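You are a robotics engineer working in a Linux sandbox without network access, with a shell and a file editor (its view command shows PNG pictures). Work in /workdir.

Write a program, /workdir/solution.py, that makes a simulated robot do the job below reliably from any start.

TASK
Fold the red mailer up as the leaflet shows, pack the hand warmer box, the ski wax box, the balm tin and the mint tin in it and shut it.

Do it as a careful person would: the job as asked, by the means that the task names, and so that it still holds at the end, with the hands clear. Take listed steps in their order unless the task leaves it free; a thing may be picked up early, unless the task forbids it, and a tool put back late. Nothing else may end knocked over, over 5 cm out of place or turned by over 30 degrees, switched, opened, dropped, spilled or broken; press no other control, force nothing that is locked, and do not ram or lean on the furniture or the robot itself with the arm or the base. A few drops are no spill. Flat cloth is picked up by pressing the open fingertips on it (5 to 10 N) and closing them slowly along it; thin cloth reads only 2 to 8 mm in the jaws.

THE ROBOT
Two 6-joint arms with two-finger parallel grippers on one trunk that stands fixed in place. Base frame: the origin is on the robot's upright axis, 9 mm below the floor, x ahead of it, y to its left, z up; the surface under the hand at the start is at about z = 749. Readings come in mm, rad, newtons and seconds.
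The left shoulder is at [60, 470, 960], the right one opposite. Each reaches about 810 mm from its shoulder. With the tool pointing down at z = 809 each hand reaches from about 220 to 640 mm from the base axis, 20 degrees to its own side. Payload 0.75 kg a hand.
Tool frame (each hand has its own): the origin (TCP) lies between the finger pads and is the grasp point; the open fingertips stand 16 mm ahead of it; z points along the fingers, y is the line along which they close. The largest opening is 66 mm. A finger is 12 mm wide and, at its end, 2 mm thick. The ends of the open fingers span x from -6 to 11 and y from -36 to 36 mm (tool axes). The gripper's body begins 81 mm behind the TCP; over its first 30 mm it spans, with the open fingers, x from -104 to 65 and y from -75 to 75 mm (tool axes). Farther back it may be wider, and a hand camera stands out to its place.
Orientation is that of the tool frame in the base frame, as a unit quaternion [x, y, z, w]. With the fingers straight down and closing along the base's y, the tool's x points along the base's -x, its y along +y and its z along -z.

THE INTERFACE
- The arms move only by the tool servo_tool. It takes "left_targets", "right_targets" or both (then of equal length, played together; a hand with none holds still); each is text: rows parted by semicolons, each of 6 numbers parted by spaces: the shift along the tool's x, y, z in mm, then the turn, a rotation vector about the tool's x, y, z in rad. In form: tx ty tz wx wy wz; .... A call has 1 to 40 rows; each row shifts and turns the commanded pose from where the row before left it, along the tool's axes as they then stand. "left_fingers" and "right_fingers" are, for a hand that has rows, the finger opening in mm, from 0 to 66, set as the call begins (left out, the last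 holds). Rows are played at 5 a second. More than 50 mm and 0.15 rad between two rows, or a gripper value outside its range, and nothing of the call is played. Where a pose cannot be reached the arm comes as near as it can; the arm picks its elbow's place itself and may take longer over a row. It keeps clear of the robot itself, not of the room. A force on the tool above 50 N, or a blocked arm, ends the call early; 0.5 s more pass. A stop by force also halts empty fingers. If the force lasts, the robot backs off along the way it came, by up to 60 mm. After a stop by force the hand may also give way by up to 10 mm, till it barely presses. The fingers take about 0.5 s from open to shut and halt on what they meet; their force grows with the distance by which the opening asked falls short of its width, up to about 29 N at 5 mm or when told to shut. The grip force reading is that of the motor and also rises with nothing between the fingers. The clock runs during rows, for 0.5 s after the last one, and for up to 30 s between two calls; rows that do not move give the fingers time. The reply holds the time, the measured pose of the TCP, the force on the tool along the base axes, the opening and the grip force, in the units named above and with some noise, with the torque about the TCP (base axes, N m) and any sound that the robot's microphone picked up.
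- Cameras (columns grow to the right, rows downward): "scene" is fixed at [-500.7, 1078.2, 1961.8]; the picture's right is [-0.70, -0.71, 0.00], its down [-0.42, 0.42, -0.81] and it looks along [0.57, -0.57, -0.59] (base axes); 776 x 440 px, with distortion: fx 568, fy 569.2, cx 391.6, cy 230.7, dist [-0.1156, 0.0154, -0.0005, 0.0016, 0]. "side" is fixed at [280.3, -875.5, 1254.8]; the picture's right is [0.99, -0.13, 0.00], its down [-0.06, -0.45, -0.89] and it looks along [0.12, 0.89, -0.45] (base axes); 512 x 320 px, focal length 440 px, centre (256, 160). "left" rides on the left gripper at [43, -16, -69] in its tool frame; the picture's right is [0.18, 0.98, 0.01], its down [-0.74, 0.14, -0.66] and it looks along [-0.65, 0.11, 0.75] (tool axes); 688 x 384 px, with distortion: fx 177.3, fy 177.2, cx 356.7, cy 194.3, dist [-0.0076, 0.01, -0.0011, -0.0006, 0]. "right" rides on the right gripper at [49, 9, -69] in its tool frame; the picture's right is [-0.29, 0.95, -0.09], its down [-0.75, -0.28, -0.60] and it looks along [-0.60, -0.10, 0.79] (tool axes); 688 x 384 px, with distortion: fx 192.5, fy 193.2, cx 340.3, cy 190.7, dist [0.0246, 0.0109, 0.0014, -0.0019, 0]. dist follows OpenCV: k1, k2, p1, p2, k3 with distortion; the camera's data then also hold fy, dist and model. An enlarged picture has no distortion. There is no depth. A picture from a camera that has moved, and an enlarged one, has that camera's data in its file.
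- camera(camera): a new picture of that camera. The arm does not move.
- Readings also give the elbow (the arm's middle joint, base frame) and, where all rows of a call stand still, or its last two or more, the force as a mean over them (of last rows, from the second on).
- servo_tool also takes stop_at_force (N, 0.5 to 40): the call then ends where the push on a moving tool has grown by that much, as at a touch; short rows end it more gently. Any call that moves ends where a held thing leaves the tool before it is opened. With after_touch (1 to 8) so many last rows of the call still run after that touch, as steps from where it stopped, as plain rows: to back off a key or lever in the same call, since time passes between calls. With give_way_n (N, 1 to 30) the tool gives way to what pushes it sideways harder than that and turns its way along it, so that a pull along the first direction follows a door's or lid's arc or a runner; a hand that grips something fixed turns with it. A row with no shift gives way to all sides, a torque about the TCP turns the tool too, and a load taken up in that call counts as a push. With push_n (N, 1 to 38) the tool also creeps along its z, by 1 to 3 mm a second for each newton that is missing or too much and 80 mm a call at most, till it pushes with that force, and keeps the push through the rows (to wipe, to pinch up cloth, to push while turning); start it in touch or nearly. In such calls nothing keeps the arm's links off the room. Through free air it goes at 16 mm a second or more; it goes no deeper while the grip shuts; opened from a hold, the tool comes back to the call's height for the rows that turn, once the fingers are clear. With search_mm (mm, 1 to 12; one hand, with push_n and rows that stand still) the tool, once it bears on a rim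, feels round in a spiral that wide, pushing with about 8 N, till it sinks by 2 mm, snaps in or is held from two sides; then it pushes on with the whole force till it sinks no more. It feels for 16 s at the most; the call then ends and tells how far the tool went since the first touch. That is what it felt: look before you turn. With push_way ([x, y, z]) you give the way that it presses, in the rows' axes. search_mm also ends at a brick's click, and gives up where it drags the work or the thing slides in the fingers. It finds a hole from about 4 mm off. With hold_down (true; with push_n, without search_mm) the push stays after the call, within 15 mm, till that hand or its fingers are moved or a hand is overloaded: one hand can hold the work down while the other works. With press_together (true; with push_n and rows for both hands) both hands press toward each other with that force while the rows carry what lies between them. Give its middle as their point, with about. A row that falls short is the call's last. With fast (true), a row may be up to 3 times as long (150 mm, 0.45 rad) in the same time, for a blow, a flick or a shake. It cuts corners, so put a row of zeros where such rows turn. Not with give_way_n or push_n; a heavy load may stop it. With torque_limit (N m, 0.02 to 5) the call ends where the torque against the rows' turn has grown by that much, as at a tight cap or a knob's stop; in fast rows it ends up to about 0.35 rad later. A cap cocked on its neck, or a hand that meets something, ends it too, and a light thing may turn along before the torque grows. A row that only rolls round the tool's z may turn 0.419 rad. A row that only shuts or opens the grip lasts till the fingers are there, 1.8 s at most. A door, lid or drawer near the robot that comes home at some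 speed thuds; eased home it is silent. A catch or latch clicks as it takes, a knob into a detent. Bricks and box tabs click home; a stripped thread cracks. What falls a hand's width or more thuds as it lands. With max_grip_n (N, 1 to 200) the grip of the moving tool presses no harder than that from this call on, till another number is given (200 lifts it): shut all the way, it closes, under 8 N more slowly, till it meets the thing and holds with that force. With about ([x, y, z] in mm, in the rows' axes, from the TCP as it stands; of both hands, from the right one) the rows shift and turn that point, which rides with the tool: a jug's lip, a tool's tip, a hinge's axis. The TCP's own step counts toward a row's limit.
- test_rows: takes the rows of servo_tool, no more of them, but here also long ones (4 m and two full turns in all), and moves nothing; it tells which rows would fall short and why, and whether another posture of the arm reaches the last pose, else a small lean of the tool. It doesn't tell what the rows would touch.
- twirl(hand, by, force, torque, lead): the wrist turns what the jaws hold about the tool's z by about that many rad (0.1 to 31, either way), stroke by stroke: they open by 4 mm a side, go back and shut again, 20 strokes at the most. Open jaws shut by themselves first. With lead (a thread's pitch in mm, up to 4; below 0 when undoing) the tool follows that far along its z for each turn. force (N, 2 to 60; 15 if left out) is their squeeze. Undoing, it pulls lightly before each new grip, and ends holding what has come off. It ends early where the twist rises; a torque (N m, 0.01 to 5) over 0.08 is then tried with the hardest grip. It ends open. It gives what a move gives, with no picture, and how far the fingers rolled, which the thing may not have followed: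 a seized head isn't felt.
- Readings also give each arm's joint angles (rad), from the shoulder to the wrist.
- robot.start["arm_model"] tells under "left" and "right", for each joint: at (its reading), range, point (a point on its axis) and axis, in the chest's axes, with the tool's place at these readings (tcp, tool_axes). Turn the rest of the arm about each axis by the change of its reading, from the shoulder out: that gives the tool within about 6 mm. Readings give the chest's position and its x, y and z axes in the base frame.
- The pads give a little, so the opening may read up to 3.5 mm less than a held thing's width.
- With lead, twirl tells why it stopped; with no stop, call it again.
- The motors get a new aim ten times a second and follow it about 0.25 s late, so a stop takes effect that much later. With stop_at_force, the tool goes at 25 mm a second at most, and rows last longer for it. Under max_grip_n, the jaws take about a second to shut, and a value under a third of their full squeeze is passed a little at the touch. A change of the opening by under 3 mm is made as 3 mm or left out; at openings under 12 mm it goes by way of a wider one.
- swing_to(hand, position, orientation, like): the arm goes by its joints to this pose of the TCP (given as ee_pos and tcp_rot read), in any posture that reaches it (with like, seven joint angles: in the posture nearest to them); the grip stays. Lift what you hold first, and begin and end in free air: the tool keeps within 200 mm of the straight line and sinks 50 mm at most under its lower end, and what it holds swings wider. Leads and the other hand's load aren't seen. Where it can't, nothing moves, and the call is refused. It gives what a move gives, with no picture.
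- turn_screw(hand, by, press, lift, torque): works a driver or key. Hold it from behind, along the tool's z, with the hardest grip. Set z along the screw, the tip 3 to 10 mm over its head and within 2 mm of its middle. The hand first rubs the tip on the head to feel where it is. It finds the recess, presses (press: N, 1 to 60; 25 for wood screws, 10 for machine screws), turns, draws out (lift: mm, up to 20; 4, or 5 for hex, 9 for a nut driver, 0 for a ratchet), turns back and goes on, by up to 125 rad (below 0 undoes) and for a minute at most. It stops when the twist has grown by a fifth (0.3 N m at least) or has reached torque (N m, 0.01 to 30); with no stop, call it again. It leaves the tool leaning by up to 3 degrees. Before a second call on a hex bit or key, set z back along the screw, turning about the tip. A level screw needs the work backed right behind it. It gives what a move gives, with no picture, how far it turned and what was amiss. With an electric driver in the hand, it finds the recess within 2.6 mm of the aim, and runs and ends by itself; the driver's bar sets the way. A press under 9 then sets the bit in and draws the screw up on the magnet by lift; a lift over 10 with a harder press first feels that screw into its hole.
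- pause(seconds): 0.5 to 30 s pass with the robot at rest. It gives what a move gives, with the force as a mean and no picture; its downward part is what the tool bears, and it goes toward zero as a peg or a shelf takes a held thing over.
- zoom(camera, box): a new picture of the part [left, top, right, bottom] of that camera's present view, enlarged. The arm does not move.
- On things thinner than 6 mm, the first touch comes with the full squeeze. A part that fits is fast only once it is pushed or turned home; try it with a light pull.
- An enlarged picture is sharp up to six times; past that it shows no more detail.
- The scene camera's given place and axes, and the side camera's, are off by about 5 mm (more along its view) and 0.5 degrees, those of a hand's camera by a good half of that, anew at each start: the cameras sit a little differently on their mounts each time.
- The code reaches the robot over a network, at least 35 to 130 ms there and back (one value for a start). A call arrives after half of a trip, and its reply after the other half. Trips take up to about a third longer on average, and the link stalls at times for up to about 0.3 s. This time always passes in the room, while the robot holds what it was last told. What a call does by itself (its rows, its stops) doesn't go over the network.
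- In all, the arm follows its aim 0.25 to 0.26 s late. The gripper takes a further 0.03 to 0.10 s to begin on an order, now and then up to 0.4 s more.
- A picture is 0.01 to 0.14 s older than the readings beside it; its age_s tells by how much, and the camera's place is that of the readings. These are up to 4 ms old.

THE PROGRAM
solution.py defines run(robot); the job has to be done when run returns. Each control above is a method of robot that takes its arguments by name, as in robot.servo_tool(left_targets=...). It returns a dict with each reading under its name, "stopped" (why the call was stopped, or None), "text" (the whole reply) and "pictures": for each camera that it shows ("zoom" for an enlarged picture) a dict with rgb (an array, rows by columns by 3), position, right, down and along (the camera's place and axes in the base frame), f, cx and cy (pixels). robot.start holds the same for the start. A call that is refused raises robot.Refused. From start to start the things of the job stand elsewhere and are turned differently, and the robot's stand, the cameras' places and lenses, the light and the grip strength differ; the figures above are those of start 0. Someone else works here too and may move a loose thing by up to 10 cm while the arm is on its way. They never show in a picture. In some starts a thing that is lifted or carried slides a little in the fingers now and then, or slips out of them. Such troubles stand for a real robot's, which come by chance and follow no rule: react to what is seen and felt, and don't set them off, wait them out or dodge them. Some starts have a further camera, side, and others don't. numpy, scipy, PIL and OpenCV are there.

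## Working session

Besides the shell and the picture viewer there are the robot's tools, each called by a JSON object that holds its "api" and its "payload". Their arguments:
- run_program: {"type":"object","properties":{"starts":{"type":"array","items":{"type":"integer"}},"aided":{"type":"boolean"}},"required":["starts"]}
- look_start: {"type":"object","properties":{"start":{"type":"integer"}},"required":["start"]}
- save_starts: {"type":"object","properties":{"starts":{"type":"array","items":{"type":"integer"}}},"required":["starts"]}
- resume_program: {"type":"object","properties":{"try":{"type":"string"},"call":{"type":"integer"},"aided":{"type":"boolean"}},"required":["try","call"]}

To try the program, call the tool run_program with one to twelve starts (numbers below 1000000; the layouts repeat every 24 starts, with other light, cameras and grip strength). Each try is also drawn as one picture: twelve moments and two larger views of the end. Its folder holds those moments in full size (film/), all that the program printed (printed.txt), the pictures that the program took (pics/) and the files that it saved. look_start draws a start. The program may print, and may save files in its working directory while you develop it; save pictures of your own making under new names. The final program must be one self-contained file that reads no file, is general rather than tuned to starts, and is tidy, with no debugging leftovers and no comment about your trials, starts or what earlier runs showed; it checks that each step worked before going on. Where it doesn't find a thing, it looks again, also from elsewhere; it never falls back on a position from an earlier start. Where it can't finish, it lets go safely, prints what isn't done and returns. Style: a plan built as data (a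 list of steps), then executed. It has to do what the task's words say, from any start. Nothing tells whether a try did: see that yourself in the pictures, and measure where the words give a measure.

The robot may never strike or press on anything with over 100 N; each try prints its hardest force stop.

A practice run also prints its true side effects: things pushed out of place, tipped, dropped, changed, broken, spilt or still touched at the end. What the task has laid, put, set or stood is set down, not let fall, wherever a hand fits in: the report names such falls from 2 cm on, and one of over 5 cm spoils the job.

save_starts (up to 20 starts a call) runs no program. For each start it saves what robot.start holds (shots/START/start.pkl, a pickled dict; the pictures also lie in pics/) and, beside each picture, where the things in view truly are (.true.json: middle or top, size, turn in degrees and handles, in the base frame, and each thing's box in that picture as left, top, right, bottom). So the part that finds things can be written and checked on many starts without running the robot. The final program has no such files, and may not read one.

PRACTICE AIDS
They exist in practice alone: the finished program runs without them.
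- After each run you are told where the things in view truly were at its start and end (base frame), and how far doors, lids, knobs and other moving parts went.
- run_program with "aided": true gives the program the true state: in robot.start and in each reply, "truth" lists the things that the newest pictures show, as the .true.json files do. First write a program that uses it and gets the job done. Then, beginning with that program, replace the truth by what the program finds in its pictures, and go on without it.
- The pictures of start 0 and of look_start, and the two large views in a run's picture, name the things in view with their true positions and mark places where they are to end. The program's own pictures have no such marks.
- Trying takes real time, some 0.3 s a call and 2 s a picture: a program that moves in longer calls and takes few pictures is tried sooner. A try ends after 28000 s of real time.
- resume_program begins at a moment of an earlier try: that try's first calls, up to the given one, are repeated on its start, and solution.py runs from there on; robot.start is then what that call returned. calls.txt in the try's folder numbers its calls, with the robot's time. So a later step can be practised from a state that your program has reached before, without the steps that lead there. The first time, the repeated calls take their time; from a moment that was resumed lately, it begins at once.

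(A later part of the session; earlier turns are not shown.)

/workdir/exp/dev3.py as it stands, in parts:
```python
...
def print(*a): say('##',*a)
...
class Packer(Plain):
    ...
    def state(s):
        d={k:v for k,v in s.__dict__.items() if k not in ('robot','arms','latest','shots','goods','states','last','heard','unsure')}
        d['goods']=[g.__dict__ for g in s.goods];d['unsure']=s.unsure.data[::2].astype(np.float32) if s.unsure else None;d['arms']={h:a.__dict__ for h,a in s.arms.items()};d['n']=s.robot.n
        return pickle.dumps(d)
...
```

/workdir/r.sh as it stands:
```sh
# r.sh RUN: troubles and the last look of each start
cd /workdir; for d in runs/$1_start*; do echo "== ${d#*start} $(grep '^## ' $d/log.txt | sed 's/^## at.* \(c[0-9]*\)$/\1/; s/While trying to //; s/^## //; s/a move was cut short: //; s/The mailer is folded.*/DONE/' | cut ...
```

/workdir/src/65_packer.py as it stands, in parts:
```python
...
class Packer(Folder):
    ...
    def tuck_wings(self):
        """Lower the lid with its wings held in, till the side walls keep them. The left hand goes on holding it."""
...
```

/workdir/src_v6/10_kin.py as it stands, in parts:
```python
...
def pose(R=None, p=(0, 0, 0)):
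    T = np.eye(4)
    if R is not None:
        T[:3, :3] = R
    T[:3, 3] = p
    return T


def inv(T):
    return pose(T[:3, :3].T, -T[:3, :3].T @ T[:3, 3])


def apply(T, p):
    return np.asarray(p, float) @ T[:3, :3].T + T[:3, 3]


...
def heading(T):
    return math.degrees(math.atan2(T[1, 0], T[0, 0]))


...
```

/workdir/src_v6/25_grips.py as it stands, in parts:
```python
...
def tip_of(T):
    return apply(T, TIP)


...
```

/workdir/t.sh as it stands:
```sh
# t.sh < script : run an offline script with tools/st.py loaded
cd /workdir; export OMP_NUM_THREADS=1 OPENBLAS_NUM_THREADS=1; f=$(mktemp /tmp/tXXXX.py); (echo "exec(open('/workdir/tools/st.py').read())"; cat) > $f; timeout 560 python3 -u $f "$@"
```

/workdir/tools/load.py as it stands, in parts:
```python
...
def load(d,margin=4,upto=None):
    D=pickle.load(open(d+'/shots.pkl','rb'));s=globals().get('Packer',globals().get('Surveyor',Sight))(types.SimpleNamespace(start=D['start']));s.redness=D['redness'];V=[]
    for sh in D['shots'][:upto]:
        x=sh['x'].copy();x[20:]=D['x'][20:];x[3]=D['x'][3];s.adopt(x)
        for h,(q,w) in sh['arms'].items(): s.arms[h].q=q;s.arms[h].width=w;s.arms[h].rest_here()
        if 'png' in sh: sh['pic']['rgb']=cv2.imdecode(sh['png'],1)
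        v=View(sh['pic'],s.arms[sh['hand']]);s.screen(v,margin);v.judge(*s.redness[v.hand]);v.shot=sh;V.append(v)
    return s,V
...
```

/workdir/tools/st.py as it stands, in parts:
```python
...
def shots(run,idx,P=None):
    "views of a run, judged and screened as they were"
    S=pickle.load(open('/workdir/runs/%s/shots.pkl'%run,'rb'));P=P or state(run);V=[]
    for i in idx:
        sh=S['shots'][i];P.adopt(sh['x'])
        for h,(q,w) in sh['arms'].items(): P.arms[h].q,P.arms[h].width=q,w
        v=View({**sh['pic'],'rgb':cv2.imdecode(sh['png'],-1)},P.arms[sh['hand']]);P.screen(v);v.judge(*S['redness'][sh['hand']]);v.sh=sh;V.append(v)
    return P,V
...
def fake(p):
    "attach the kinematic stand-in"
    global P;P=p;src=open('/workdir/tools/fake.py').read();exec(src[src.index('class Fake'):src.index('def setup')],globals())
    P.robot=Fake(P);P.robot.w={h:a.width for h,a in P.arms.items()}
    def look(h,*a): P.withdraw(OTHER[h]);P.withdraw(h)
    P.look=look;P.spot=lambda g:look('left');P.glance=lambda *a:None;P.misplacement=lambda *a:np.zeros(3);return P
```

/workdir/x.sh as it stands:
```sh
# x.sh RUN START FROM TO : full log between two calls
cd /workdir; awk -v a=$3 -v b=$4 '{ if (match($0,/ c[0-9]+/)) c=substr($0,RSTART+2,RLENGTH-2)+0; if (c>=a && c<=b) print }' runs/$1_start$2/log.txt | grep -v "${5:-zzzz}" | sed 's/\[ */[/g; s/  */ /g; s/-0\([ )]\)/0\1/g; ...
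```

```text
truly, parts that move: red mailer left front ear turns from 90 (shut) to 0 (open) degrees: -0 at the start, -25 to 145.5 on the way, 89.4 at the end; red mailer left outer wall turns from 90 (shut) to 0 (open) degrees: -0 at the start, -1.2 to 90.4 on the way, 89.5 at the end; red mailer left wall top turns from 90 (shut) to 0 (open) degrees: -0 at the start, -0 to 105.6 on the way, 94.9 at the end; red mailer right lid wing turns from 90 (shut) to 0 (open) degrees: 0 at the start, 0 to 109.9 on the way, 88.9 at the end; red mailer left inner wall turns from 90 (shut) to 0 (open) degrees: -0 at the start, -0 to 102.7 on the way, 84.3 at the end; red mailer front wall turns from 90 (shut) to 0 (open) degrees: 0 at the start, -0.1 to 146.7 on the way, 89.3 at the end; red mailer right back ear turns from 90 (shut) to 0 (open) degrees: 0 at the start, -0.4 to 133.1 on the way, 89.4 at the end; red mailer left back ear turns from 90 (shut) to 0 (open) degrees: 0 at the start, -1.4 to 134.9 on the way, 89.5 at the end

start 21: the program ran to its end; ended at 1882 s after 1053 calls; force stops 0; side effects: none; picture: runs/081_start21/film.png
truly, at the start (base frame, mm): red mailer middle [491.0, -148.0, 738.0], turned 90.0 degrees; hand warmer box middle [374.0, -428.0, 746.0], turned 107.0 degrees; red mailer inside top [487.0, -148.0, 740.0], turned 90.0 degrees; ski wax box middle [422.0, 155.0, 746.0], turned 58.0 degrees; balm tin middle [612.0, 227.0, 746.0], turned -142.0 degrees; mint tin middle [511.0, -485.0, 745.0], turned -179.0 degrees; red mailer left back ear middle [413.0, -260.0, 738.0], turned to 0.0 degrees (shut 90.0, open 0.0); red mailer left wall top middle [492.0, -302.0, 738.0], turned to -0.0 degrees (shut 90.0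, open 0.0); red mailer left inner wall middle [492.0, -334.0, 738.0], turned to -0.0 degrees (shut 90.0, open 0.0); red mailer left lid wing middle [332.0, -252.0, 738.0], turned to 0.0 degrees (shut 90.0, open 0.0); red mailer left outer wall middle [492.0, -270.0, 738.0], turned to -0.0 degrees (shut 90.0, open 0.0); red mailer back wall middle [410.0, -148.0, 738.0], turned to -0.0 degrees (shut 90.0, open 0.0); red mailer left front ear middle [571.0, -260.0, 738.0], turned to -0.0 degrees (shut 90.0, open 0.0); red mailer right lid wing middle [331.0, -45.0, 738.0], turned to 0.0 degrees (shut 90.0, open 0.0); red mailer lid middle [332.0, -149.0, 738.0], turned to -0.0 degrees (shut 90.0, open 0.0); red mailer right back ear middle [411.0, -36.0, 738.0], turned to 0.0 degrees (shut 90.0, open 0.0)
truly, at the end (base frame, mm): red mailer middle [451.0, -56.0, 738.0], turned -108.0 degrees; hand warmer box middle [459.0, -24.0, 749.0], turned 164.0 degrees; red mailer inside top [455.0, -57.0, 740.0], turned -108.0 degrees; ski wax box middle [450.0, -88.0, 749.0], turned 162.0 degrees; balm tin middle [456.0, -25.0, 766.0], turned 149.0 degrees; mint tin middle [446.0, -88.0, 767.0], turned -17.0 degrees; red mailer right wall top middle [423.0, -141.0, 797.0], turned to 82.8 degrees (shut 90.0, open 0.0); red mailer right outer wall middle [422.0, -144.0, 768.0], turned to 89.5 degrees (shut 90.0, open 0.0); red mailer right lid wing middle [426.0, -134.0, 782.0], turned to 88.7 degrees (shut 90.0, open 0.0); red mailer right front ear middle [395.0, -132.0, 766.0], turned to 89.4 degrees (shut 90.0, open 0.0); red mailer right inner wall middle [424.0, -138.0, 769.0], turned to 96.4 degrees (shut 90.0, open 0.0); red mailer right back ear middle [451.0, -151.0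, 767.0], turned to 89.4 degrees (shut 90.0, open 0.0); red mailer lid middle [455.0, -57.0, 803.0], turned to 84.1 degrees (shut 90.0, open 0.0); red mailer tuck flap middle [407.0, -41.0, 784.0], turned to 94.2 degrees (shut 90.0, open 0.0); red mailer front wall middle [402.0, -39.0, 767.0], turned to 89.5 degrees (shut 90.0, open 0.0); red mailer back wall middle [501.0, -72.0, 768.0], turned to 88.5 degrees (shut 90.0, open 0.0)
truly, parts that move: red mailer left back ear turns from 90 (shut) to 0 (open) degrees: 0 at the start, -1.4 to 130.9 on the way, 89.4 at the end; red mailer left wall top turns from 90 (shut) to 0 (open) degrees: -0 at the start, -0 to 100 on the way, 94.8 at the end; red mailer left inner wall turns from 90 (shut) to 0 (open) degrees: -0 at the start, -0 to 106.9 on the way, 84.5 at the end; red mailer left lid wing turns from 90 (shut) to 0 (open) degrees: 0 at the start, 0 to 110.7 on the way, 88.7 at the end; red mailer left outer wall turns from 90 (shut) to 0 (open) degrees: -0 at the start, -2 to 90.4 on the way, 89.5 at the end; red mailer back wall turns from 90 (shut) to 0 (open) degrees: -0 at the start, -0.1 to 135.9 on the way, 88.5 at the end; red mailer left front ear turns from 90 (shut) to 0 (open) degrees: -0 at the start, -24.2 to 145.1 on the way, 89.4 at the end; red mailer right lid wing turns from 90 (shut) to 0 (open) degrees: 0 at the start, 0 to 110.4 on the way, 88.7 at the end

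start 22: the program ran to its end; ended at 1709 s after 978 calls; force stops 0; side effects: none; picture: runs/081_start22/film.png
truly, at the start (base frame, mm): red mailer middle [445.0, -32.0, 749.0], turned 108.0 degrees; hand warmer box middle [353.0, 248.0, 756.0], turned -103.0 degrees; red mailer inside top [441.0, -33.0, 751.0], turned 108.0 degrees; ski wax box middle [617.0, -139.0, 757.0], turned 48.0 degrees; balm tin middle [431.0, 345.0, 757.0], turned 101.0 degrees; mint tin middle [356.0, -359.0, 756.0], turned -155.0 degrees; red mailer left back ear middle [404.0, -164.0, 749.0], turned to 0.0 degrees (shut 90.0, open 0.0); red mailer left lid wing middle [325.0, -180.0, 749.0], turned to 0.0 degrees (shut 90.0, open 0.0); red mailer left outer wall middle [483.0, -149.0, 749.0], turned to -0.0 degrees (shut 90.0, open 0.0); red mailer left wall top middle [493.0, -179.0, 749.0], turned to -0.0 degrees (shut 90.0, open 0.0); red mailer back wall middle [368.0, -57.0, 749.0], turned to -0.0 degrees (shut 90.0, open 0.0); red mailer left inner wall middle [502.0, -209.0, 749.0], turned to -0.0 degrees (shut 90.0, open 0.0); red mailer lid middle [293.0, -82.0, 749.0], turned to -0.0 degrees (shut 90.0, open 0.0); red mailer right back ear middle [335.0, 50.0, 749.0], turned to 0.0 degrees (shut 90.0, open 0.0); red mailer right wall top middle [397.0, 115.0, 749.0], turned to -0.0 degrees (shut 90.0, open 0.0); red mailer right inner wall middle [387.0, 145.0, 749.0], turned to -0.0 degrees (shut 90.0, open 0.0)
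truly, at the end (base frame, mm): red mailer middle [452.0, -42.0, 749.0], turned -107.0 degrees; hand warmer box middle [465.0, -15.0, 759.0], turned 164.0 degrees; red mailer inside top [456.0, -44.0, 751.0], turned -107.0 degrees; ski wax box middle [451.0, -75.0, 760.0], turned 163.0 degrees; balm tin middle [464.0, -20.0, 777.0], turned -19.0 degrees; mint tin middle [451.0, -74.0, 777.0], turned -17.0 degrees; red mailer right wall top middle [427.0, -129.0, 807.0], turned to 89.7 degrees (shut 90.0, open 0.0); red mailer right outer wall middle [426.0, -132.0, 779.0], turned to 89.5 degrees (shut 90.0, open 0.0); red mailer right front ear middle [399.0, -120.0, 777.0], turned to 89.4 degrees (shut 90.0, open 0.0); red mailer right inner wall middle [428.0, -125.0, 779.0], turned to 89.6 degrees (shut 90.0, open 0.0); red mailer right back ear middle [454.0, -137.0, 776.0], turned to 89.4 degrees (shut 90.0, open 0.0); red mailer right lid wing middle [430.0, -122.0, 784.0], turned to 88.9 degrees (shut 90.0, open 0.0); red mailer lid middle [453.0, -43.0, 805.0], turned to 91.5 degrees (shut 90.0, open 0.0); leaflet middle [709.0, 280.0, 880.0], turned -93.0 degrees; red mailer left front ear middle [450.0, 52.0, 777.0], turned to 89.4 degrees (shut 90.0, open 0.0)
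truly, parts that move: red mailer left back ear turns from 90 (shut) to 0 (open) degrees: 0 at the start, -0.9 to 133.1 on the way, 89.5 at the end; red mailer left lid wing turns from 90 (shut) to 0 (open) degrees: 0 at the start, 0 to 111.2 on the way, 88.9 at the end; red mailer left outer wall turns from 90 (shut) to 0 (open) degrees: -0 at the start, -0 to 90.4 on the way, 89.5 at the end; red mailer left wall top turns from 90 (shut) to 0 (open) degrees: -0 at the start, -0 to 99.7 on the way, 94.8 at the end; red mailer back wall turns from 90 (shut) to 0 (open) degrees: -0 at the start, -0.1 to 136.4 on the way, 91.2 at the end; red mailer left inner wall turns from 90 (shut) to 0 (open) degrees: -0 at the start, -0 to 103.1 on the way, 84.5 at the end; red mailer lid turns from 90 (shut) to 0 (open) degrees: -0 at the start, -2.6 to 91.5 on the way, 91.5 at the end; red mailer right back ear turns from 90 (shut) to 0 (open) degrees: 0 at the start, -2 to 132.5 on the way, 89.4 at the end

start 23: the program ran to its end; ended at 1322 s after 780 calls; force stops 0; side effects: none; picture: runs/081_start23/film.png
truly, at the start (base frame, mm): red mailer middle [331.0, 185.0, 749.0], turned -80.0 degrees; hand warmer box middle [361.0, -159.0, 756.0], turned -84.0 degrees; red mailer inside top [335.0, 186.0, 750.0], turned -80.0 degrees; ski wax box middle [545.0, -193.0, 756.0], turned 70.0 degrees; balm tin middle [317.0, 547.0, 756.0], turned 28.0 degrees; mint tin middle [484.0, 408.0, 756.0], turned 55.0 degrees; red mailer right inner wall middle [364.0, 2.0, 749.0], turned to -0.0 degrees (shut 90.0, open 0.0); red mailer right wall top middle [358.0, 33.0, 749.0], turned to -0.0 degrees (shut 90.0, open 0.0); red mailer right outer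 wall middle [353.0, 65.0, 749.0], turned to -0.0 degrees (shut 90.0, open 0.0); red mailer right front ear middle [273.0, 61.0, 749.0], turned to -0.0 degrees (shut 90.0, open 0.0); red mailer right back ear middle [429.0, 89.0, 749.0], turned to 0.0 degrees (shut 90.0, open 0.0); red mailer left wall top middle [304.0, 338.0, 749.0], turned to -0.0 degrees (shut 90.0, open 0.0); red mailer left outer wall middle [310.0, 306.0, 749.0], turned to -0.0 degrees (shut 90.0, open 0.0); red mailer left back ear middle [389.0, 310.0, 749.0], turned to 0.0 degrees (shut 90.0, open 0.0); red mailer left inner wall middle [298.0, 369.0, 749.0], turned to -0.0 degrees (shut 90.0, open 0.0); red mailer right lid wing middle [507.0, 112.0, 749.0], turned to 0.0 degrees (shut 90.0, open 0.0)
truly, at the end (base frame, mm): red mailer middle [411.0, 514.0, 749.0], turned -108.0 degrees; hand warmer box middle [399.0, 279.0, 756.0], turned 0.0 degrees; red mailer inside top [414.0, 512.0, 750.0], turned -108.0 degrees; ski wax box middle [421.0, -410.0, 756.0], turned 0.0 degrees; balm tin middle [317.0, 547.0, 756.0], turned 28.0 degrees; mint tin middle [490.0, 415.0, 756.0], turned 45.0 degrees; red mailer tuck flap middle [459.0, 498.0, 932.0], turned to 0.0 degrees (shut 90.0, open 0.0); red mailer right lid wing middle [428.0, 400.0, 857.0], turned to 1.2 degrees (shut 90.0, open 0.0); red mailer right wall top middle [383.0, 428.0, 807.0], turned to 91.7 degrees (shut 90.0, open 0.0); red mailer lid middle [460.0, 498.0, 857.0], turned to 0.2 degrees (shut 90.0, open 0.0); red mailer right front ear middle [356.0, 437.0, 776.0], turned to 89.4 degrees (shut 90.0, open 0.0); red mailer right outer wall middle [382.0, 424.0, 778.0], turned to 89.5 degrees (shut 90.0, open 0.0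); red mailer right inner wall middle [385.0, 431.0, 778.0], turned to 87.6 degrees (shut 90.0, open 0.0); red mailer right back ear middle [411.0, 419.0, 776.0], turned to 89.4 degrees (shut 90.0, open 0.0); red mailer front wall middle [361.0, 529.0, 777.0], turned to 89.5 degrees (shut 90.0, open 0.0); red mailer back wall middle [460.0, 498.0, 778.0], turned to 90.0 degrees (shut 90.0, open 0.0)
truly, parts that move: red mailer right inner wall turns from 90 (shut) to 0 (open) degrees: -0 at the start, -0 to 105.3 on the way, 87.6 at the end; red mailer right wall top turns from 90 (shut) to 0 (open) degrees: -0 at the start, -0 to 99.1 on the way, 91.7 at the end; red mailer right outer wall turns from 90 (shut) to 0 (open) degrees: -0 at the start, -0 to 90.4 on the way, 89.5 at the end; red mailer right front ear turns from 90 (shut) to 0 (open) degrees: -0 at the start, -13.7 to 146.4 on the way, 89.4 at the end; red mailer right back ear turns from 90 (shut) to 0 (open) degrees: 0 at the start, -1.6 to 132.1 on the way, 89.4 at the end; red mailer left wall top turns from 90 (shut) to 0 (open) degrees: -0 at the start, -0.1 to 99.7 on the way, 93.9 at the end; red mailer left outer wall turns from 90 (shut) to 0 (open) degrees: -0 at the start, -0 to 90.4 on the way, 89.5 at the end; red mailer left back ear turns from 90 (shut) to 0 (open) degrees: 0 at the start, -0.7 to 131.5 on the way, 89.4 at the end

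start 25: the program ran to its end; ended at 1564 s after 892 calls; force stops 0; side effects: none; picture: runs/081_start25/film.png
truly, at the start (base frame, mm): red mailer middle [377.0, 11.0, 737.0], turned -33.0 degrees; hand warmer box middle [325.0, -325.0, 743.0], turned 150.0 degrees; red mailer inside top [380.0, 15.0, 738.0], turned -33.0 degrees; ski wax box middle [301.0, -211.0, 745.0], turned -179.0 degrees; balm tin middle [607.0, 218.0, 745.0], turned 56.0 degrees; mint tin middle [453.0, 403.0, 744.0], turned 85.0 degrees; red mailer left lid wing middle [378.0, 201.0, 737.0], turned to 0.0 degrees (shut 90.0, open 0.0); red mailer lid middle [464.0, 145.0, 737.0], turned to -0.0 degrees (shut 90.0, open 0.0); red mailer left back ear middle [326.0, 139.0, 737.0], turned to 0.0 degrees (shut 90.0, open 0.0); red mailer tuck flap middle [505.0, 208.0, 737.0], turned to -0.0 degrees (shut 90.0, open 0.0); red mailer back wall middle [421.0, 79.0, 737.0], turned to -0.0 degrees (shut 90.0, open 0.0); red mailer left outer wall middle [275.0, 78.0, 737.0], turned to -0.0 degrees (shut 90.0, open 0.0); red mailer left wall top middle [247.0, 96.0, 737.0], turned to -0.0 degrees (shut 90.0, open 0.0); red mailer right lid wing middle [551.0, 89.0, 737.0], turned to 0.0 degrees (shut 90.0, open 0.0); red mailer left inner wall middle [221.0, 113.0, 737.0], turned to -0.0 degrees (shut 90.0, open 0.0); red mailer right back ear middle [515.0, 16.0, 737.0], turned to 0.0 degrees (shut 90.0, open 0.0)
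truly, at the end (base frame, mm): red mailer middle [448.0, -53.0, 737.0], turned -111.0 degrees; hand warmer box middle [466.0, -27.0, 746.0], turned -20.0 degrees; red mailer inside top [452.0, -54.0, 738.0], turned -111.0 degrees; ski wax box middle [449.0, -86.0, 748.0], turned 159.0 degrees; balm tin middle [465.0, -25.0, 764.0], turned -141.0 degrees; mint tin middle [442.0, -87.0, 766.0], turned -20.0 degrees; red mailer right wall top middle [416.0, -137.0, 795.0], turned to 90.3 degrees (shut 90.0, open 0.0); red mailer right outer wall middle [415.0, -140.0, 766.0], turned to 89.5 degrees (shut 90.0, open 0.0); red mailer right back ear middle [443.0, -147.0, 764.0], turned to 89.5 degrees (shut 90.0, open 0.0); red mailer right inner wall middle [418.0, -133.0, 767.0], turned to 89.0 degrees (shut 90.0, open 0.0); red mailer right lid wing middle [420.0, -130.0, 771.0], turned to 88.9 degrees (shut 90.0, open 0.0); red mailer right front ear middle [389.0, -126.0, 765.0], turned to 89.4 degrees (shut 90.0, open 0.0); red mailer lid middle [449.0, -53.0, 793.0], turned to 91.3 degrees (shut 90.0, open 0.0); red mailer back wall middle [496.0, -70.0, 766.0], turned to 91.3 degrees (shut 90.0, open 0.0); red mailer tuck flap middle [403.0, -35.0, 765.0], turned to 88.2 degrees (shut 90.0, open 0.0); red mailer front wall middle [400.0, -34.0, 766.0], turned to 89.1 degrees (shut 90.0, open 0.0)
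truly, parts that move: red mailer left lid wing turns from 90 (shut) to 0 (open) degrees: 0 at the start, 0 to 111.7 on the way, 88.9 at the end; red mailer lid turns from 90 (shut) to 0 (open) degrees: -0 at the start, -0.7 to 91.4 on the way, 91.3 at the end; red mailer left back ear turns from 90 (shut) to 0 (open) degrees: 0 at the start, -1.4 to 133.1 on the way, 89.5 at the end; red mailer tuck flap turns from 90 (shut) to 0 (open) degrees: -0 at the start, -0.1 to 117.7 on the way, 88.2 at the end; red mailer back wall turns from 90 (shut) to 0 (open) degrees: -0 at the start, -0 to 136.3 on the way, 91.3 at the end; red mailer left outer wall turns from 90 (shut) to 0 (open) degrees: -0 at the start, -0 to 90.4 on the way, 89.5 at the end; red mailer left wall top turns from 90 (shut) to 0 (open) degrees: -0 at the start, -0 to 99.6 on the way, 94.9 at the end; red mailer right lid wing turns from 90 (shut) to 0 (open) degrees: 0 at the start, 0 to 111.4 on the way, 88.9 at the end

start 27: the program ran to its end; ended at 1777 s after 967 calls; force stops 0; side effects: none; picture: runs/081_start27/film.png
truly, at the start (base frame, mm): red mailer middle [483.0, 46.0, 751.0], turned 85.0 degrees; hand warmer box middle [420.0, -251.0, 758.0], turned 152.0 degrees; red mailer inside top [479.0, 47.0, 753.0], turned 85.0 degrees; ski wax box middle [417.0, 305.0, 758.0], turned 141.0 degrees; balm tin middle [361.0, 265.0, 759.0], turned -19.0 degrees; mint tin middle [317.0, -225.0, 758.0], turned -15.0 degrees; red mailer left lid wing middle [314.0, -41.0, 751.0], turned to 0.0 degrees (shut 90.0, open 0.0); red mailer left back ear middle [394.0, -58.0, 751.0], turned to 0.0 degrees (shut 90.0, open 0.0); red mailer right lid wing middle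 [334.0, 164.0, 751.0], turned to 0.0 degrees (shut 90.0, open 0.0); red mailer right back ear middle [415.0, 166.0, 751.0], turned to 0.0 degrees (shut 90.0, open 0.0); red mailer left inner wall middle [466.0, -139.0, 751.0], turned to -0.0 degrees (shut 90.0, open 0.0); red mailer left wall top middle [468.0, -108.0, 751.0], turned to -0.0 degrees (shut 90.0, open 0.0); red mailer left outer wall middle [472.0, -76.0, 751.0], turned to -0.0 degrees (shut 90.0, open 0.0); red mailer right wall top middle [498.0, 200.0, 751.0], turned to -0.0 degrees (shut 90.0, open 0.0); red mailer right outer wall middle [494.0, 168.0, 751.0], turned to -0.0 degrees (shut 90.0, open 0.0); red mailer right inner wall middle [500.0, 232.0, 751.0], turned to -0.0 degrees (shut 90.0, open 0.0)
truly, at the end (base frame, mm): red mailer middle [471.0, -32.0, 751.0], turned -103.0 degrees; hand warmer box middle [485.0, -7.0, 761.0], turned -13.0 degrees; red mailer inside top [475.0, -33.0, 753.0], turned -103.0 degrees; ski wax box middle [469.0, -65.0, 761.0], turned 166.0 degrees; balm tin middle [485.0, -5.0, 780.0], turned -71.0 degrees; mint tin middle [466.0, -64.0, 778.0], turned -13.0 degrees; red mailer right wall top middle [452.0, -120.0, 809.0], turned to 89.1 degrees (shut 90.0, open 0.0); red mailer right front ear middle [423.0, -113.0, 779.0], turned to 89.4 degrees (shut 90.0, open 0.0); red mailer right outer wall middle [451.0, -123.0, 781.0], turned to 89.5 degrees (shut 90.0, open 0.0); red mailer right inner wall middle [452.0, -116.0, 781.0], turned to 90.2 degrees (shut 90.0, open 0.0); red mailer right lid wing middle [454.0, -113.0, 786.0], turned to 88.9 degrees (shut 90.0, open 0.0); red mailer right back ear middle [479.0, -126.0, 778.0], turned to 89.4 degrees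 (shut 90.0, open 0.0); red mailer left front ear middle [462.0, 62.0, 779.0], turned to 89.4 degrees (shut 90.0, open 0.0); red mailer left wall top middle [491.0, 56.0, 809.0], turned to 94.9 degrees (shut 90.0, open 0.0)
truly, parts that move: red mailer left lid wing turns from 90 (shut) to 0 (open) degrees: 0 at the start, 0 to 111.1 on the way, 88.9 at the end; red mailer left back ear turns from 90 (shut) to 0 (open) degrees: 0 at the start, 0 to 133.4 on the way, 89.5 at the end; red mailer right lid wing turns from 90 (shut) to 0 (open) degrees: 0 at the start, 0 to 110.6 on the way, 88.9 at the end; red mailer right back ear turns from 90 (shut) to 0 (open) degrees: 0 at the start, -1.1 to 130.8 on the way, 89.4 at the end; red mailer left inner wall turns from 90 (shut) to 0 (open) degrees: -0 at the start, -0 to 110.3 on the way, 84.4 at the end; red mailer left wall top turns from 90 (shut) to 0 (open) degrees: -0 at the start, -0.1 to 101.2 on the way, 94.9 at the end; red mailer left outer wall turns from 90 (shut) to 0 (open) degrees: -0 at the start, -0.8 to 90.4 on the way, 89.5 at the end; red mailer right wall top turns from 90 (shut) to 0 (open) degrees: -0 at the start, -0 to 98.3 on the way, 89.1 at the end

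start 28: the program ran to its end; ended at 1686 s after 948 calls; force stops 0; side effects: none; picture: runs/081_start28/film.png
truly, at the start (base frame, mm): red mailer middle [387.0, 106.0, 747.0], turned 119.0 degrees; hand warmer box middle [634.0, -131.0, 755.0], turned -110.0 degrees; red mailer inside top [384.0, 104.0, 749.0], turned 119.0 degrees; ski wax box middle [343.0, 356.0, 755.0], turned 176.0 degrees; balm tin middle [284.0, -449.0, 755.0], turned 132.0 degrees; mint tin middle [498.0, 334.0, 754.0], turned -134.0 degrees; red mailer right outer wall middle [327.0, 213.0, 747.0], turned to -0.0 degrees (shut 90.0, open 0.0); red mailer right front ear middle [401.0, 243.0, 747.0], turned to -0.0 degrees (shut 90.0, open 0.0); red mailer right wall top middle [311.0, 241.0, 747.0], turned to -0.0 degrees (shut 90.0, open 0.0); red mailer front wall middle [457.0, 146.0, 747.0], turned to 0.0 degrees (shut 90.0, open 0.0); red mailer right back ear middle [263.0, 166.0, 747.0], turned to 0.0 degrees (shut 90.0, open 0.0); red mailer right inner wall middle [296.0, 269.0, 747.0], turned to 0.0 degrees (shut 90.0, open 0.0); red mailer back wall middle [317.0, 67.0, 747.0], turned to -0.0 degrees (shut 90.0, open 0.0); red mailer right lid wing middle [197.0, 118.0, 747.0], turned to 0.0 degrees (shut 90.0, open 0.0); red mailer left front ear middle [511.0, 47.0, 747.0], turned to -0.0 degrees (shut 90.0, open 0.0); red mailer left outer wall middle [447.0, 0.0, 747.0], turned to -0.0 degrees (shut 90.0, open 0.0)
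truly, at the end (base frame, mm): red mailer middle [446.0, -28.0, 747.0], turned -110.0 degrees; hand warmer box middle [465.0, -5.0, 758.0], turned -19.0 degrees; red mailer inside top [450.0, -30.0, 749.0], turned -110.0 degrees; ski wax box middle [442.0, -59.0, 758.0], turned 161.0 degrees; balm tin middle [460.0, -5.0, 776.0], turned -87.0 degrees; mint tin middle [443.0, -63.0, 775.0], turned 161.0 degrees; red mailer right wall top middle [416.0, -114.0, 805.0], turned to 92.8 degrees (shut 90.0, open 0.0); red mailer right outer wall middle [415.0, -117.0, 777.0], turned to 89.5 degrees (shut 90.0, open 0.0); red mailer right back ear middle [443.0, -123.0, 775.0], turned to 89.5 degrees (shut 90.0, open 0.0); red mailer right inner wall middle [418.0, -110.0, 777.0], turned to 86.5 degrees (shut 90.0, open 0.0); red mailer right front ear middle [389.0, -104.0, 775.0], turned to 89.4 degrees (shut 90.0, open 0.0); red mailer right lid wing middle [420.0, -106.0, 782.0], turned to 88.9 degrees (shut 90.0, open 0.0); red mailer left front ear middle [449.0, 66.0, 775.0], turned to 89.4 degrees (shut 90.0, open 0.0); red mailer left wall top middle [477.0, 57.0, 805.0], turned to 94.8 degrees (shut 90.0, open 0.0); red mailer left outer wall middle [478.0, 60.0, 777.0], turned to 89.5 degrees (shut 90.0, open 0.0)
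truly, parts that move: red mailer right outer wall turns from 90 (shut) to 0 (open) degrees: -0 at the start, -0 to 90.4 on the way, 89.5 at the end; red mailer right front ear turns from 90 (shut) to 0 (open) degrees: -0 at the start, -24.8 to 147 on the way, 89.4 at the end; red mailer right wall top turns from 90 (shut) to 0 (open) degrees: -0 at the start, -0.1 to 102 on the way, 92.8 at the end; red mailer front wall turns from 90 (shut) to 0 (open) degrees: 0 at the start, -0.7 to 146.6 on the way, 89.1 at the end; red mailer right back ear turns from 90 (shut) to 0 (open) degrees: 0 at the start, -0.8 to 134.4 on the way, 89.5 at the end; red mailer right inner wall turns from 90 (shut) to 0 (open) degrees: 0 at the start, 0 to 108.1 on the way, 86.5 at the end; red mailer back wall turns from 90 (shut) to 0 (open) degrees: -0 at the start, -0.1 to 136.2 on the way, 91.3 at the end; red mailer right lid wing turns from 90 (shut) to 0 (open) degrees: 0 at the start, 0 to 110.3 on the way, 88.9 at the end

start 32: the program ran to its end; ended at 1768 s after 991 calls; force stops 0; side effects: none; picture: runs/081_start32/film.png
truly, at the start (base frame, mm): red mailer middle [418.0, 45.0, 733.0], turned 154.0 degrees; hand warmer box middle [248.0, 269.0, 741.0], turned -88.0 degrees; red mailer inside top [416.0, 42.0, 735.0], turned 154.0 degrees; ski wax box middle [503.0, -327.0, 741.0], turned 179.0 degrees; balm tin middle [425.0, 207.0, 741.0], turned -140.0 degrees; mint tin middle [333.0, -374.0, 740.0], turned -142.0 degrees; red mailer tuck flap middle [314.0, -165.0, 733.0], turned to -0.0 degrees (shut 90.0, open 0.0); red mailer lid middle [347.0, -98.0, 733.0], turned to -0.0 degrees (shut 90.0, open 0.0); red mailer right front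 ear middle [352.0, 166.0, 733.0], turned to -0.0 degrees (shut 90.0, open 0.0); red mailer right wall top middle [279.0, 114.0, 733.0], turned to -0.0 degrees (shut 90.0, open 0.0); red mailer right outer wall middle [308.0, 100.0, 733.0], turned to -0.0 degrees (shut 90.0, open 0.0); red mailer right lid wing middle [255.0, -52.0, 733.0], turned to 0.0 degrees (shut 90.0, open 0.0); red mailer left lid wing middle [439.0, -144.0, 733.0], turned to 0.0 degrees (shut 90.0, open 0.0); red mailer right inner wall middle [251.0, 128.0, 733.0], turned to -0.0 degrees (shut 90.0, open 0.0); red mailer back wall middle [382.0, -27.0, 733.0], turned to -0.0 degrees (shut 90.0, open 0.0); red mailer right back ear middle [282.0, 24.0, 733.0], turned to 0.0 degrees (shut 90.0, open 0.0)
truly, at the end (base frame, mm): red mailer middle [468.0, -58.0, 733.0], turned -106.0 degrees; hand warmer box middle [478.0, -31.0, 744.0], turned -15.0 degrees; red mailer inside top [472.0, -59.0, 735.0], turned -106.0 degrees; ski wax box middle [466.0, -96.0, 744.0], turned -15.0 degrees; balm tin middle [483.0, -31.0, 762.0], turned 1.0 degrees; mint tin middle [466.0, -96.0, 762.0], turned -15.0 degrees; leaflet middle [614.0, 323.0, 864.0], turned -67.0 degrees; red mailer right wall top middle [444.0, -145.0, 791.0], turned to 92.9 degrees (shut 90.0, open 0.0); red mailer right outer wall middle [443.0, -148.0, 762.0], turned to 89.5 degrees (shut 90.0, open 0.0); red mailer right front ear middle [415.0, -137.0, 761.0], turned to 89.4 degrees (shut 90.0, open 0.0); red mailer right inner wall middle [445.0, -141.0, 763.0], turned to 86.4 degrees (shut 90.0, open 0.0); red mailer right lid wing middle [447.0, -138.0, 768.0], turned to 88.9 degrees (shut 90.0, open 0.0); red mailer right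 back ear middle [471.0, -153.0, 760.0], turned to 89.5 degrees (shut 90.0, open 0.0); red mailer lid middle [469.0, -58.0, 789.0], turned to 91.4 degrees (shut 90.0, open 0.0); red mailer front wall middle [418.0, -44.0, 762.0], turned to 89.1 degrees (shut 90.0, open 0.0); red mailer tuck flap middle [421.0, -45.0, 761.0], turned to 88.2 degrees (shut 90.0, open 0.0)
truly, parts that move: red mailer tuck flap turns from 90 (shut) to 0 (open) degrees: -0 at the start, -0 to 113.9 on the way, 88.2 at the end; red mailer lid turns from 90 (shut) to 0 (open) degrees: -0 at the start, -1.5 to 91.4 on the way, 91.4 at the end; red mailer right front ear turns from 90 (shut) to 0 (open) degrees: -0 at the start, -18.6 to 146.8 on the way, 89.4 at the end; red mailer right wall top turns from 90 (shut) to 0 (open) degrees: -0 at the start, -0.1 to 98.7 on the way, 92.9 at the end; red mailer right outer wall turns from 90 (shut) to 0 (open) degrees: -0 at the start, -0 to 90.4 on the way, 89.5 at the end; red mailer right lid wing turns from 90 (shut) to 0 (open) degrees: 0 at the start, 0 to 110.3 on the way, 88.9 at the end; red mailer left lid wing turns from 90 (shut) to 0 (open) degrees: 0 at the start, 0 to 111.1 on the way, 88.9 at the end; red mailer right inner wall turns from 90 (shut) to 0 (open) degrees: -0 at the start, -0 to 107 on the way, 86.4 at the end
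```

```bash
cd /workdir; ./r.sh 081
```

```text
== 18 DONE; | shut c838 t1486 v123:2 cpu1 (426 -18 -105) d0,-1,1 lid=92 tuck=90 w+=90 t-=90/95 w-=92/89
== 19 DONE; | shut c821 t1456 v123:2 cpu1 (450 -50 -111) d1,1,0 lid=92 tuck=90 w+=90 t-=90/95 w-=92
== 20 pack the mint tin: the mint tin cannot be made out.;c727;pack the mint tin: the mint tin cannot be made out.;c786;DONE; | shut c967 t1649 v167:2 cpu1 (449 -58 -110) d0,-3,-1 lid=85/92 tuck=90 w+=90 t-=90/95 w-=92
== 21 Not done: shut the lid.; | shut c1052 t1878 v142:2 cpu1 (451 -57 -108) d-1,2,-1 lid=83 tuck=90/94 t+=90/83 i+=90/96 w+=90 w-=
== 22 DONE; | shut c976 t1703 v144:2 cpu1 (454 -48 -107) d0,2,0 lid=92 tuck=90 w+=90 t-=90/95 w-=92/89
== 23 pack the hand warmer box: the mailer has moved while the hand warmer box was put in.;c634;pack the hand warmer box: there is no way to move the hand warmer box.;c649;pack the hand warmer box: the mailer has moved while the hand warmer box was put in.;c729;Not done: pack the hand warmer box; pack the ski wax box; pack the balm tin; pack the mint tin; fold the tuck ; | recover c737 t1254 v119:2 cpu3 (412 514 -108) d1,2,0 
== 25 DONE; | shut c891 t1561 v128:2 cpu1 (447 -56 -112) d0,1,0 lid=92 tuck=90 w+=90 t-=90/95 i-=90/84 w-=92/89
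== 27 DONE; | shut c966 t1774 v141:2 cpu1 (472 -32 -103) d-2,2,0 lid=92 tuck=90 w+=90 w-=92
== 28 clear the middle of the table: the hand warmer box has been moved.;c139;DONE; | shut c947 t1683 v141:2 cpu1 (446 -31 -110) d2,1,0 lid=92 tuck=90 w+=90 t-=90/95 w-=92
== 32 clear the middle of the table: stopped in row 6 (right hand): the held thing left the tool.;c133;DONE; | shut c989 t1762 v147:2 cpu1 (467 -59 -106) d0,0,0 lid=92 tuck=90 w+=90 t-=90/95 w-=92
```

```bash
cd /workdir; ./x.sh 081 23 600 634 | tail -32; echo; ./x.sh 081 23 700 729 | tail -22; echo ==21; grep -n "spot\| mis \|in box" runs/081_start21/log.txt | tail -42 | sed 's/\[ */[/g; s/  */ /g; s/hand warmer box/HW/; s/ski wax box/WAX/; s/ tin//' | cut -c1-110
```

```text
# roll_strip c605 t1040 v93:2 cpu1 (397 -18 -100) d2,-2,0 fe+=90 be+=90 o-=90 i-=90/85
 spot HW 1 [-6.2 -3.8] [-0.5 -1. ] 1
 mis v96 HW [1. -0.] [3.7 -6.2 8.4] 0
 carry c614 r 2,-3,-4 w65.8 
 carry c615 r 2,-2,-4 w50.8 
 moved HW [333.0, -226.0, 794.0] 169.0 0 in box [228.8 37.5 46.4]
 carry c616 r 0,1,0 w50.8 d15,21,10 
 mis v97 HW [-1. -2.] [-1.5 1.8 11.4] 0
 moved HW [408.0, 6.0, 764.0] 169.0 0 in box [147.9 32.9 16.4]
 carry c619 r 0,-1,-1 w50.8 d176,23,-3 
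 moved HW [409.0, 6.0, 761.0] 169.0 0 in box [147.7 33.9 13.4]
 carry c620 r 0,-1,-1 w50.8 d176,23,-3 
 moved HW [409.0, 6.0, 756.0] 169.0 0 in box [155.5 34.7 8.4]
 carry c621 r -2,0,-1 w57.7 d184,24,-2 
 carry c622 r 2,1,-3 w57.7 d184,24,-2 
# pack c634 t1090 v98:2 cpu1 (399 166 -99) d1,-2,0 
## While trying to pack the HW: the mailer has moved while the hand warmer box was put in.
## at [('<lambda>', 2017), ('pack', 1868)] c634

 carry c706 l -2,-2,-1 w65.8 d347,87,27 
 carry c707 l -1,-1,-2 w50.8 d347,87,27 
 moved HW [329.0, 366.0, 794.0] -171.0 1 in box [166.1 -32.3 46.4]
 carry c708 l 0,1,1 w50.8 d347,87,27 
 mis v115 HW [-0. 3.] [-0.3 2.6 11.4] 1
 moved HW [388.0, 186.0, 761.0] -171.0 1 in box [319.1 79.5 13.4]
 carry c711 l -1,0,-3 w50.8 d347,87,27 
 moved HW [389.0, 186.0, 758.0] -171.0 1 in box [318.7 80.4 10.4]
 carry c712 l -1,1,-3 w50.8 d347,87,27 
 carry c713 l -1,1,-3 w57.7 d347,87,27 
 carry c714 l 0,1,0 w57.7 d347,87,27 
# pack c729 t1239 v116:3 cpu4 (411 516 -108) d-1,2,-1 
## While trying to pack the HW: the mailer has moved while the hand warmer box was put in.
## at [('<lambda>', 2017), ('pack', 1868)] c729
==21
10: moved balm [439.0, 412.0, 783.0] -157.0 0 in box [560. 52. 46.4]
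12: moved balm [439.0, 414.0, 758.0] -157.0 0 in box [562. 52. 21.4]
14: moved balm [439.0, 413.0, 747.0] -157.0 0 in box [561. 52. 10.4]
18: spot WAX 1 [3.8 -0.5] [0. -0.5] 0
19: mis v37 WAX [0. 0.] [3.5 1.5 9.4] 0
22: moved WAX [538.0, 413.0, 781.0] -180.0 1 in box [561. -47. 44.4]
24: moved WAX [538.0, 414.0, 758.0] -180.0 0 in box [562. -47. 21.4]
26: moved WAX [538.0, 414.0, 747.0] -180.0 0 in box [562. -47. 10.4]
250: spot HW 1 [-1.2 0.4] [0. 0.] 0
251: mis v96 HW [0. 0.] [1. -0.8 9.4] 0
254: moved HW [334.0, -218.0, 781.0] 169.0 0 in box [216.8 -25.1 44.4]
256: mis v97 HW [2. -1.] [1.9 -1.3 9.4] 0
257: moved HW [415.0, 16.0, 750.0] 169.0 0 in box [-27.8 6.8 13.4]
263: spot WAX 1 [6.9 -2.8] [0.5 0. ] 0
264: mis v101 WAX [1. 0.] [2.8 6.9 9.4] 0
267: moved WAX [421.0, 207.0, 780.0] 169.0 0 in box [-216.3 -24.7 43.4]
269: mis v102 WAX [0. 1.] [0.7 -3.5 8.4] 0
270: moved WAX [409.0, -41.0, 750.0] 169.0 0 in box [29.7 9.8 13.4]
276: spot balm 1 [6.6 -1.7] [-0.3 -0.3] 76
277: mis v106 balm [-0. 1.] [-6.3 2.7 9.4] 0
280: moved balm [420.0, 206.0, 782.0] 154.0 1 in box [-216.1 -23.9 45.4]
282: mis v107 balm [-1. 1.] [-1.2 -3.9 10.4] 1
283: moved balm [417.0, 15.0, 768.0] 154.0 0 in box [-27.5 6.3 31.4]
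289: spot mint 1 [-2.6 -0.9] [-1. -1.5] 0
290: mis v111 mint [0. 0.] [0.9 -2.7 8.4] 0
293: moved mint [342.0, -218.0, 780.0] -11.0 0 in box [215. -27.1 43.4]
295: mis v112 mint [1. 0.] [0.7 -1. 8.4] 0
296: moved mint [407.0, -43.0, 769.0] -11.0 0 in box [31.3 6.5 32.4]
305: moved HW [387.0, 46.0, 749.0] 178.0 0 in box [-29.2 6. 12.4]
306: moved WAX [389.0, -14.0, 749.0] 178.0 0 in box [30.7 10.1 12.4]
307: moved balm [387.0, 43.0, 766.0] 162.0 0 in box [-26.2 6.1 29.4]
308: moved mint [386.0, -16.0, 767.0] -2.0 0 in box [32.8 7.1 30.4]
336: moved HW [455.0, -20.0, 749.0] 165.0 0 in box [-33.9 -2. 12.4]
337: moved WAX [448.0, -84.0, 749.0] 163.0 0 in box [29.4 10. 12.4]
338: moved balm [451.0, -22.0, 766.0] 151.0 0 in box [-30.8 -5.2 29.4]
339: moved mint [444.0, -85.0, 767.0] -16.0 0 in box [31.5 6.5 30.4]
347: moved HW [458.0, -26.0, 749.0] 163.0 0 in box [-33.2 -1.9 12.4]
348: moved WAX [447.0, -90.0, 749.0] 161.0 0 in box [30.9 8.5 12.4]
349: moved balm [454.0, -28.0, 766.0] 148.0 0 in box [-30. -5. 29.4]
350: moved mint [444.0, -90.0, 767.0] -18.0 0 in box [31.9 5.7 30.4]
358: moved WAX [451.0, -89.0, 749.0] 162.0 0 in box [31.7 9.2 12.4]
359: moved mint [447.0, -89.0, 767.0] -17.0 0 in box [32.9 5.4 30.4]
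```

```bash
cd /workdir; sed -n '300,360p' runs/081_start21/log.txt | grep -v "moved" | tr -s ' ' | cut -c1-130; grep -h "spot hand" runs/081_start23/log.txt; ./t.sh <<'E'
P=state('081_start23',605);g=P.goods[0];print(g.pose[:3,3],heading(g.pose),apply(inv(P.box),g.pose[:3,3]))
E
grep -m12 "moved\|^#" runs/081_start23/log.txt | cut -c1-100
```

```text
 carry c728 r 1,1,-4 w46.2 
# pack c736 t1308 v113:2 cpu1 (406 -12 -101) d-1,2,-1 t+=90/82 i+=90/97
 glance v115
 pinch c743 l 0,-1,-2 w26.0 
 pinch c744 l 0,1,0 w8.6 
 lead_ c745 l 0,2,-1 w8.6 d26,29,-9 
 fold c746 l 2,2,-1 w25.6 d26,29,-9 
 fold c747 l 0,0,-2 w25.6 d26,29,-9 
# shift c755 t1339 v116:2 cpu1 (380 15 -92) d0,2,0 t+=90/82 i+=90/97
 glance v118
 pinch c763 r 0,0,-2 w26.0 
 pinch c764 r 0,0,-1 w2.1 
 pinch c767 l 0,0,0 w25.6 
 pinch c768 l 0,0,-1 w2.1 
 lead_ c769 l -1,1,2 w2.1 tuck=114
 lead_ c770 l -1,1,0 w2.1 tuck=63 w+=2
 fold c771 l -1,1,0 w26.0 tuck=58
 fold c772 l 1,-2,1 w26.0 
 pinch c775 l 0,0,-1 w26.0 
 pinch c776 l 1,2,0 w2.1 
 lead_ c777 l 0,-1,-2 w2.1 w-=111
 lead_ c778 l 0,0,-2 w2.1 w-=60
 lead_ c779 r 0,-1,-2 w2.1 w+=110
 lead_ c780 r 0,1,-2 w2.1 w+=60
 let_g c781 l 0,1,0 w26.0 w-=56
 let_g c782 l 1,0,0 w26.0 
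 let_g c783 r -1,0,-2 w26.0 w+=56
 let_g c784 r 0,2,-1 w26.0 
# fold_flaps c795 t1426 v119:2 cpu1 (381 16 -92) d-1,1,0 tuck=59 t+=90/82 i+=90/97 w+=56 w-=55
 glance v121
 pinch c801 r 1,0,-1 w26.0 
 pinch c802 r 1,0,-1 w8.6 
 lead_ c803 r -1,-3,-1 w8.6 d-49,-81,15 
 fold c804 r -1,-3,-1 w25.6 d-49,-81,15 
 fold c805 r -1,0,-2 w25.6 d-49,-81,15 
# shift c818 t1465 v122:3 cpu3 (446 -54 -107) d-1,1,0 t+=90/83 i+=90/96
 glance v125
 pinch c824 l 0,0,-2 w26.0 
 pinch c825 l 0,1,-2 w8.6 
 lead_ c826 l 0,0,-1 w8.6 d-5,-3,2 
 fold c827 l 1,0,-2 w25.6 d-5,-3,2 
 fold c828 l 0,0,-1 w25.6 d-5,-3,2 
# shift c837 t1501 v126:2 cpu1 (448 -60 -109) d0,1,-1 t+=90/83 i+=90/96
 glance v128
 pinch c843 l -1,1,-2 w22.3 
 pinch c844 l 1,0,-2 w2.1 
 tuck_ c847 l -2,2,3 w2.1 r 0,1,0 w0.0 w+=90 w-=92
 spot hand warmer box 1 [-3.6 -1.1] [ 0.5 -0.5] 0
 spot hand warmer box 1 [-4.3 -1.9] [ 0. -1.] 0
 spot hand warmer box 1 [-6.2 -3.8] [-0.5 -1. ] 1
 spot hand warmer box 1 [-2.4 -1.4] [1. 1.] 1
 spot hand warmer box 1 [-2.3 -0.9] [1.5 1.5] 1
 spot hand warmer box 1 [ 0.4 -0.9] [1. 1.] 1
 spot hand warmer box 1 [-0.1 -1.2] [1.5 1. ] 0
 spot hand warmer box 1 [-0.7 -1.5] [1.5 1. ] 0
 spot hand warmer box 1 [-0.2 -1.8] [1.5 2. ] 0
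[ 540.  -410.   746.3] -90.0 [360.2 209.8   0. ]
# cal [ 1.2  1.4 -1.3]
  moved ski wax box [421.0, -411.0, 789.0] 0.0 0 in box [602.6 -14.9  41.4]
  moved ski wax box [422.0, -410.0, 763.0] 0.0 0 in box [601.8 -13.7  15.4]
  moved ski wax box [421.0, -410.0, 756.0] 0.0 0 in box [601.6 -14.7   8.4]
  moved hand warmer box [539.0, -411.0, 793.0] 0.0 0 in box [623.1 101.3  45.4]
  moved hand warmer box [539.0, -411.0, 768.0] 0.0 1 in box [623.1 101.3  20.4]
  moved hand warmer box [539.0, -411.0, 757.0] 0.0 1 in box [623.1 101.3   9.4]
# crank c171 t244 v39:2 cpu1 (335 183 -79) d1,-1,0 fe-=25
# shift c190 t276 v42:2 cpu1 (383 48 -101) d1,-1,0 fe-=26
# shift c207 t300 v45:2 cpu1 (411 -25 -113) d2,-1,0 fe-=26
# lead_by_ear c228 t340 v48:2 cpu1 (408 -25 -116) d2,0,0 F=54 fe-=7
# shift c247 t369 v51:2 cpu1 (402 -80 -129) d3,-1,0 F=53
```

```bash
cd /workdir; ./x.sh 081 23 635 706 | tail -32; sed -n '604,616p;690,706p' runs/081_start23/calls.txt | cut -c1-100 | tr '\n' ';'; ./t.sh <<'E'
S=pickle.load(open('runs/081_start23/shots.pkl','rb'))['shots']
for i in (93,94,95,96,97,110,111,112,113,114): print(i,S[i]['n'],S[i]['hand'],S[i]['why'][-3:-1],S[i]['tbox'][:3,3])
P=state('081_start21',795);fake(P);P.fold=lambda w:(print(w.hand,tip_of(w.poses[2]),w.poses[2][:3,2]),1/0)
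try: P.tuck_wings()
except ZeroDivisionError: pass
E
```

```text
# recover c645 t1105 v100:3 cpu4 (402 166 -98) d0,2,0 
 spot HW 1 [-2.4 -1.4] [1. 1.] 1
## While trying to pack the HW: there is no way to move the hand warmer box.
## at [('<lambda>', 2017), ('pack', 1861), ('fetch', 1417), ('set_down', 1406)] c649
# recover c667 t1145 v104:4 cpu7 (400 166 -99) d1,-1,0 
 spot HW 1 [-2.3 -0.9] [1.5 1.5] 1
 glance v109
 pinch c677 l -1,-2,-2 w25.9 
 pinch c678 l 0,0,-1 w8.8 
 lead_ c679 l 2,1,-1 w8.8 d-4,16,-19 
 fold c680 l 3,2,-1 w25.5 d-4,16,-19 
 fold c681 l 1,0,1 w25.5 d-4,16,-19 
# shift c688 t1174 v110:2 cpu1 (388 159 -80) d0,3,-1 
 mis v112 HW [1. -1.] [1.3 -2.1 8.4] 0
 carry c692 l -1,1,0 w65.5 
 carry c693 l 0,1,-1 w52.8 
 moved HW [361.0, 359.0, 790.0] 179.0 12 in box [131.5 -9.7 42.4]
 moved mint [490.0, 415.0, 756.0] 45.0 0 in box [48. 103.4 8.4]
 carry c694 l 0,2,1 w52.8 d323,60,22 i+=88
 moved HW [360.0, 361.0, 763.0] 179.0 12 in box [140.4 -9.3 15.4]
 carry c695 l -1,1,-1 w52.8 d332,65,23 t+=92
 moved HW [359.0, 361.0, 758.0] 179.0 4 in box [142.8 -10.8 10.4]
 carry c696 l -2,0,0 w51.8 d334,65,23 
 carry c697 l -1,0,-1 w58.8 d347,87,27 
 carry c698 l 0,1,1 w58.8 d347,87,27 
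 spot HW 1 [0.4 -0.9] [1. 1.] 1
 mis v114 HW [1. -1.] [0.9 0.4 8.4] 0
 carry c706 l -2,-2,-1 w65.8 d347,87,27 
604 1040.3 s camera;605 1043.0 s swing_to;606 1045.0 s swing_to;607 1046.1 s servo_tool;608 1047.2 s pause;609 1047.2 s camera;610 1049.0 s swing_to;611 1050.0 s pause;612 1050.1 s camera;613 1052.0 s servo_tool;614 1054.2 s servo_tool;615 1060.4 s servo_tool;616 1061.4 s pause;690 1179.7 s camera;691 1181.7 s servo_tool;692 1183.4 s servo_tool;693 1190.8 s servo_tool;694 1192.2 s servo_tool;695 1194.2 s servo_tool;696 1195.4 s servo_tool;697 1196.5 s servo_tool;698 1198.0 s swing_to;699 1199.2 s servo_tool;700 1200.2 s pause;701 1200.2 s camera;702 1201.9 s swing_to;703 1202.9 s pause;704 1203.0 s camera;705 1205.0 s servo_tool;706 1206.9 s servo_tool;93 602 left ['look', 'visit'] [396.  -19.  747.6]
94 605 left ['look', 'visit'] [396.  -19.  747.6]
95 610 right ['look_down', 'visit'] [396.  -19.  747.6]
96 613 right ['misplacement', 'misplacement'] [396.  -19.  747.6]
97 618 right ['misplacement', 'misplacement'] [380.    1.  747.6]
110 685 left ['look', 'visit'] [383.  157.  747.6]
111 688 left ['look', 'visit'] [383.  157.  747.6]
112 691 left ['misplacement', 'misplacement'] [383.  157.  747.6]
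113 702 left ['look_down', 'visit'] [411.  514.  747.6]
114 705 left ['misplacement', 'misplacement'] [411.  514.  747.6]
right [90.3 -5.  42.1] [-0.   0.6 -0.8]
```

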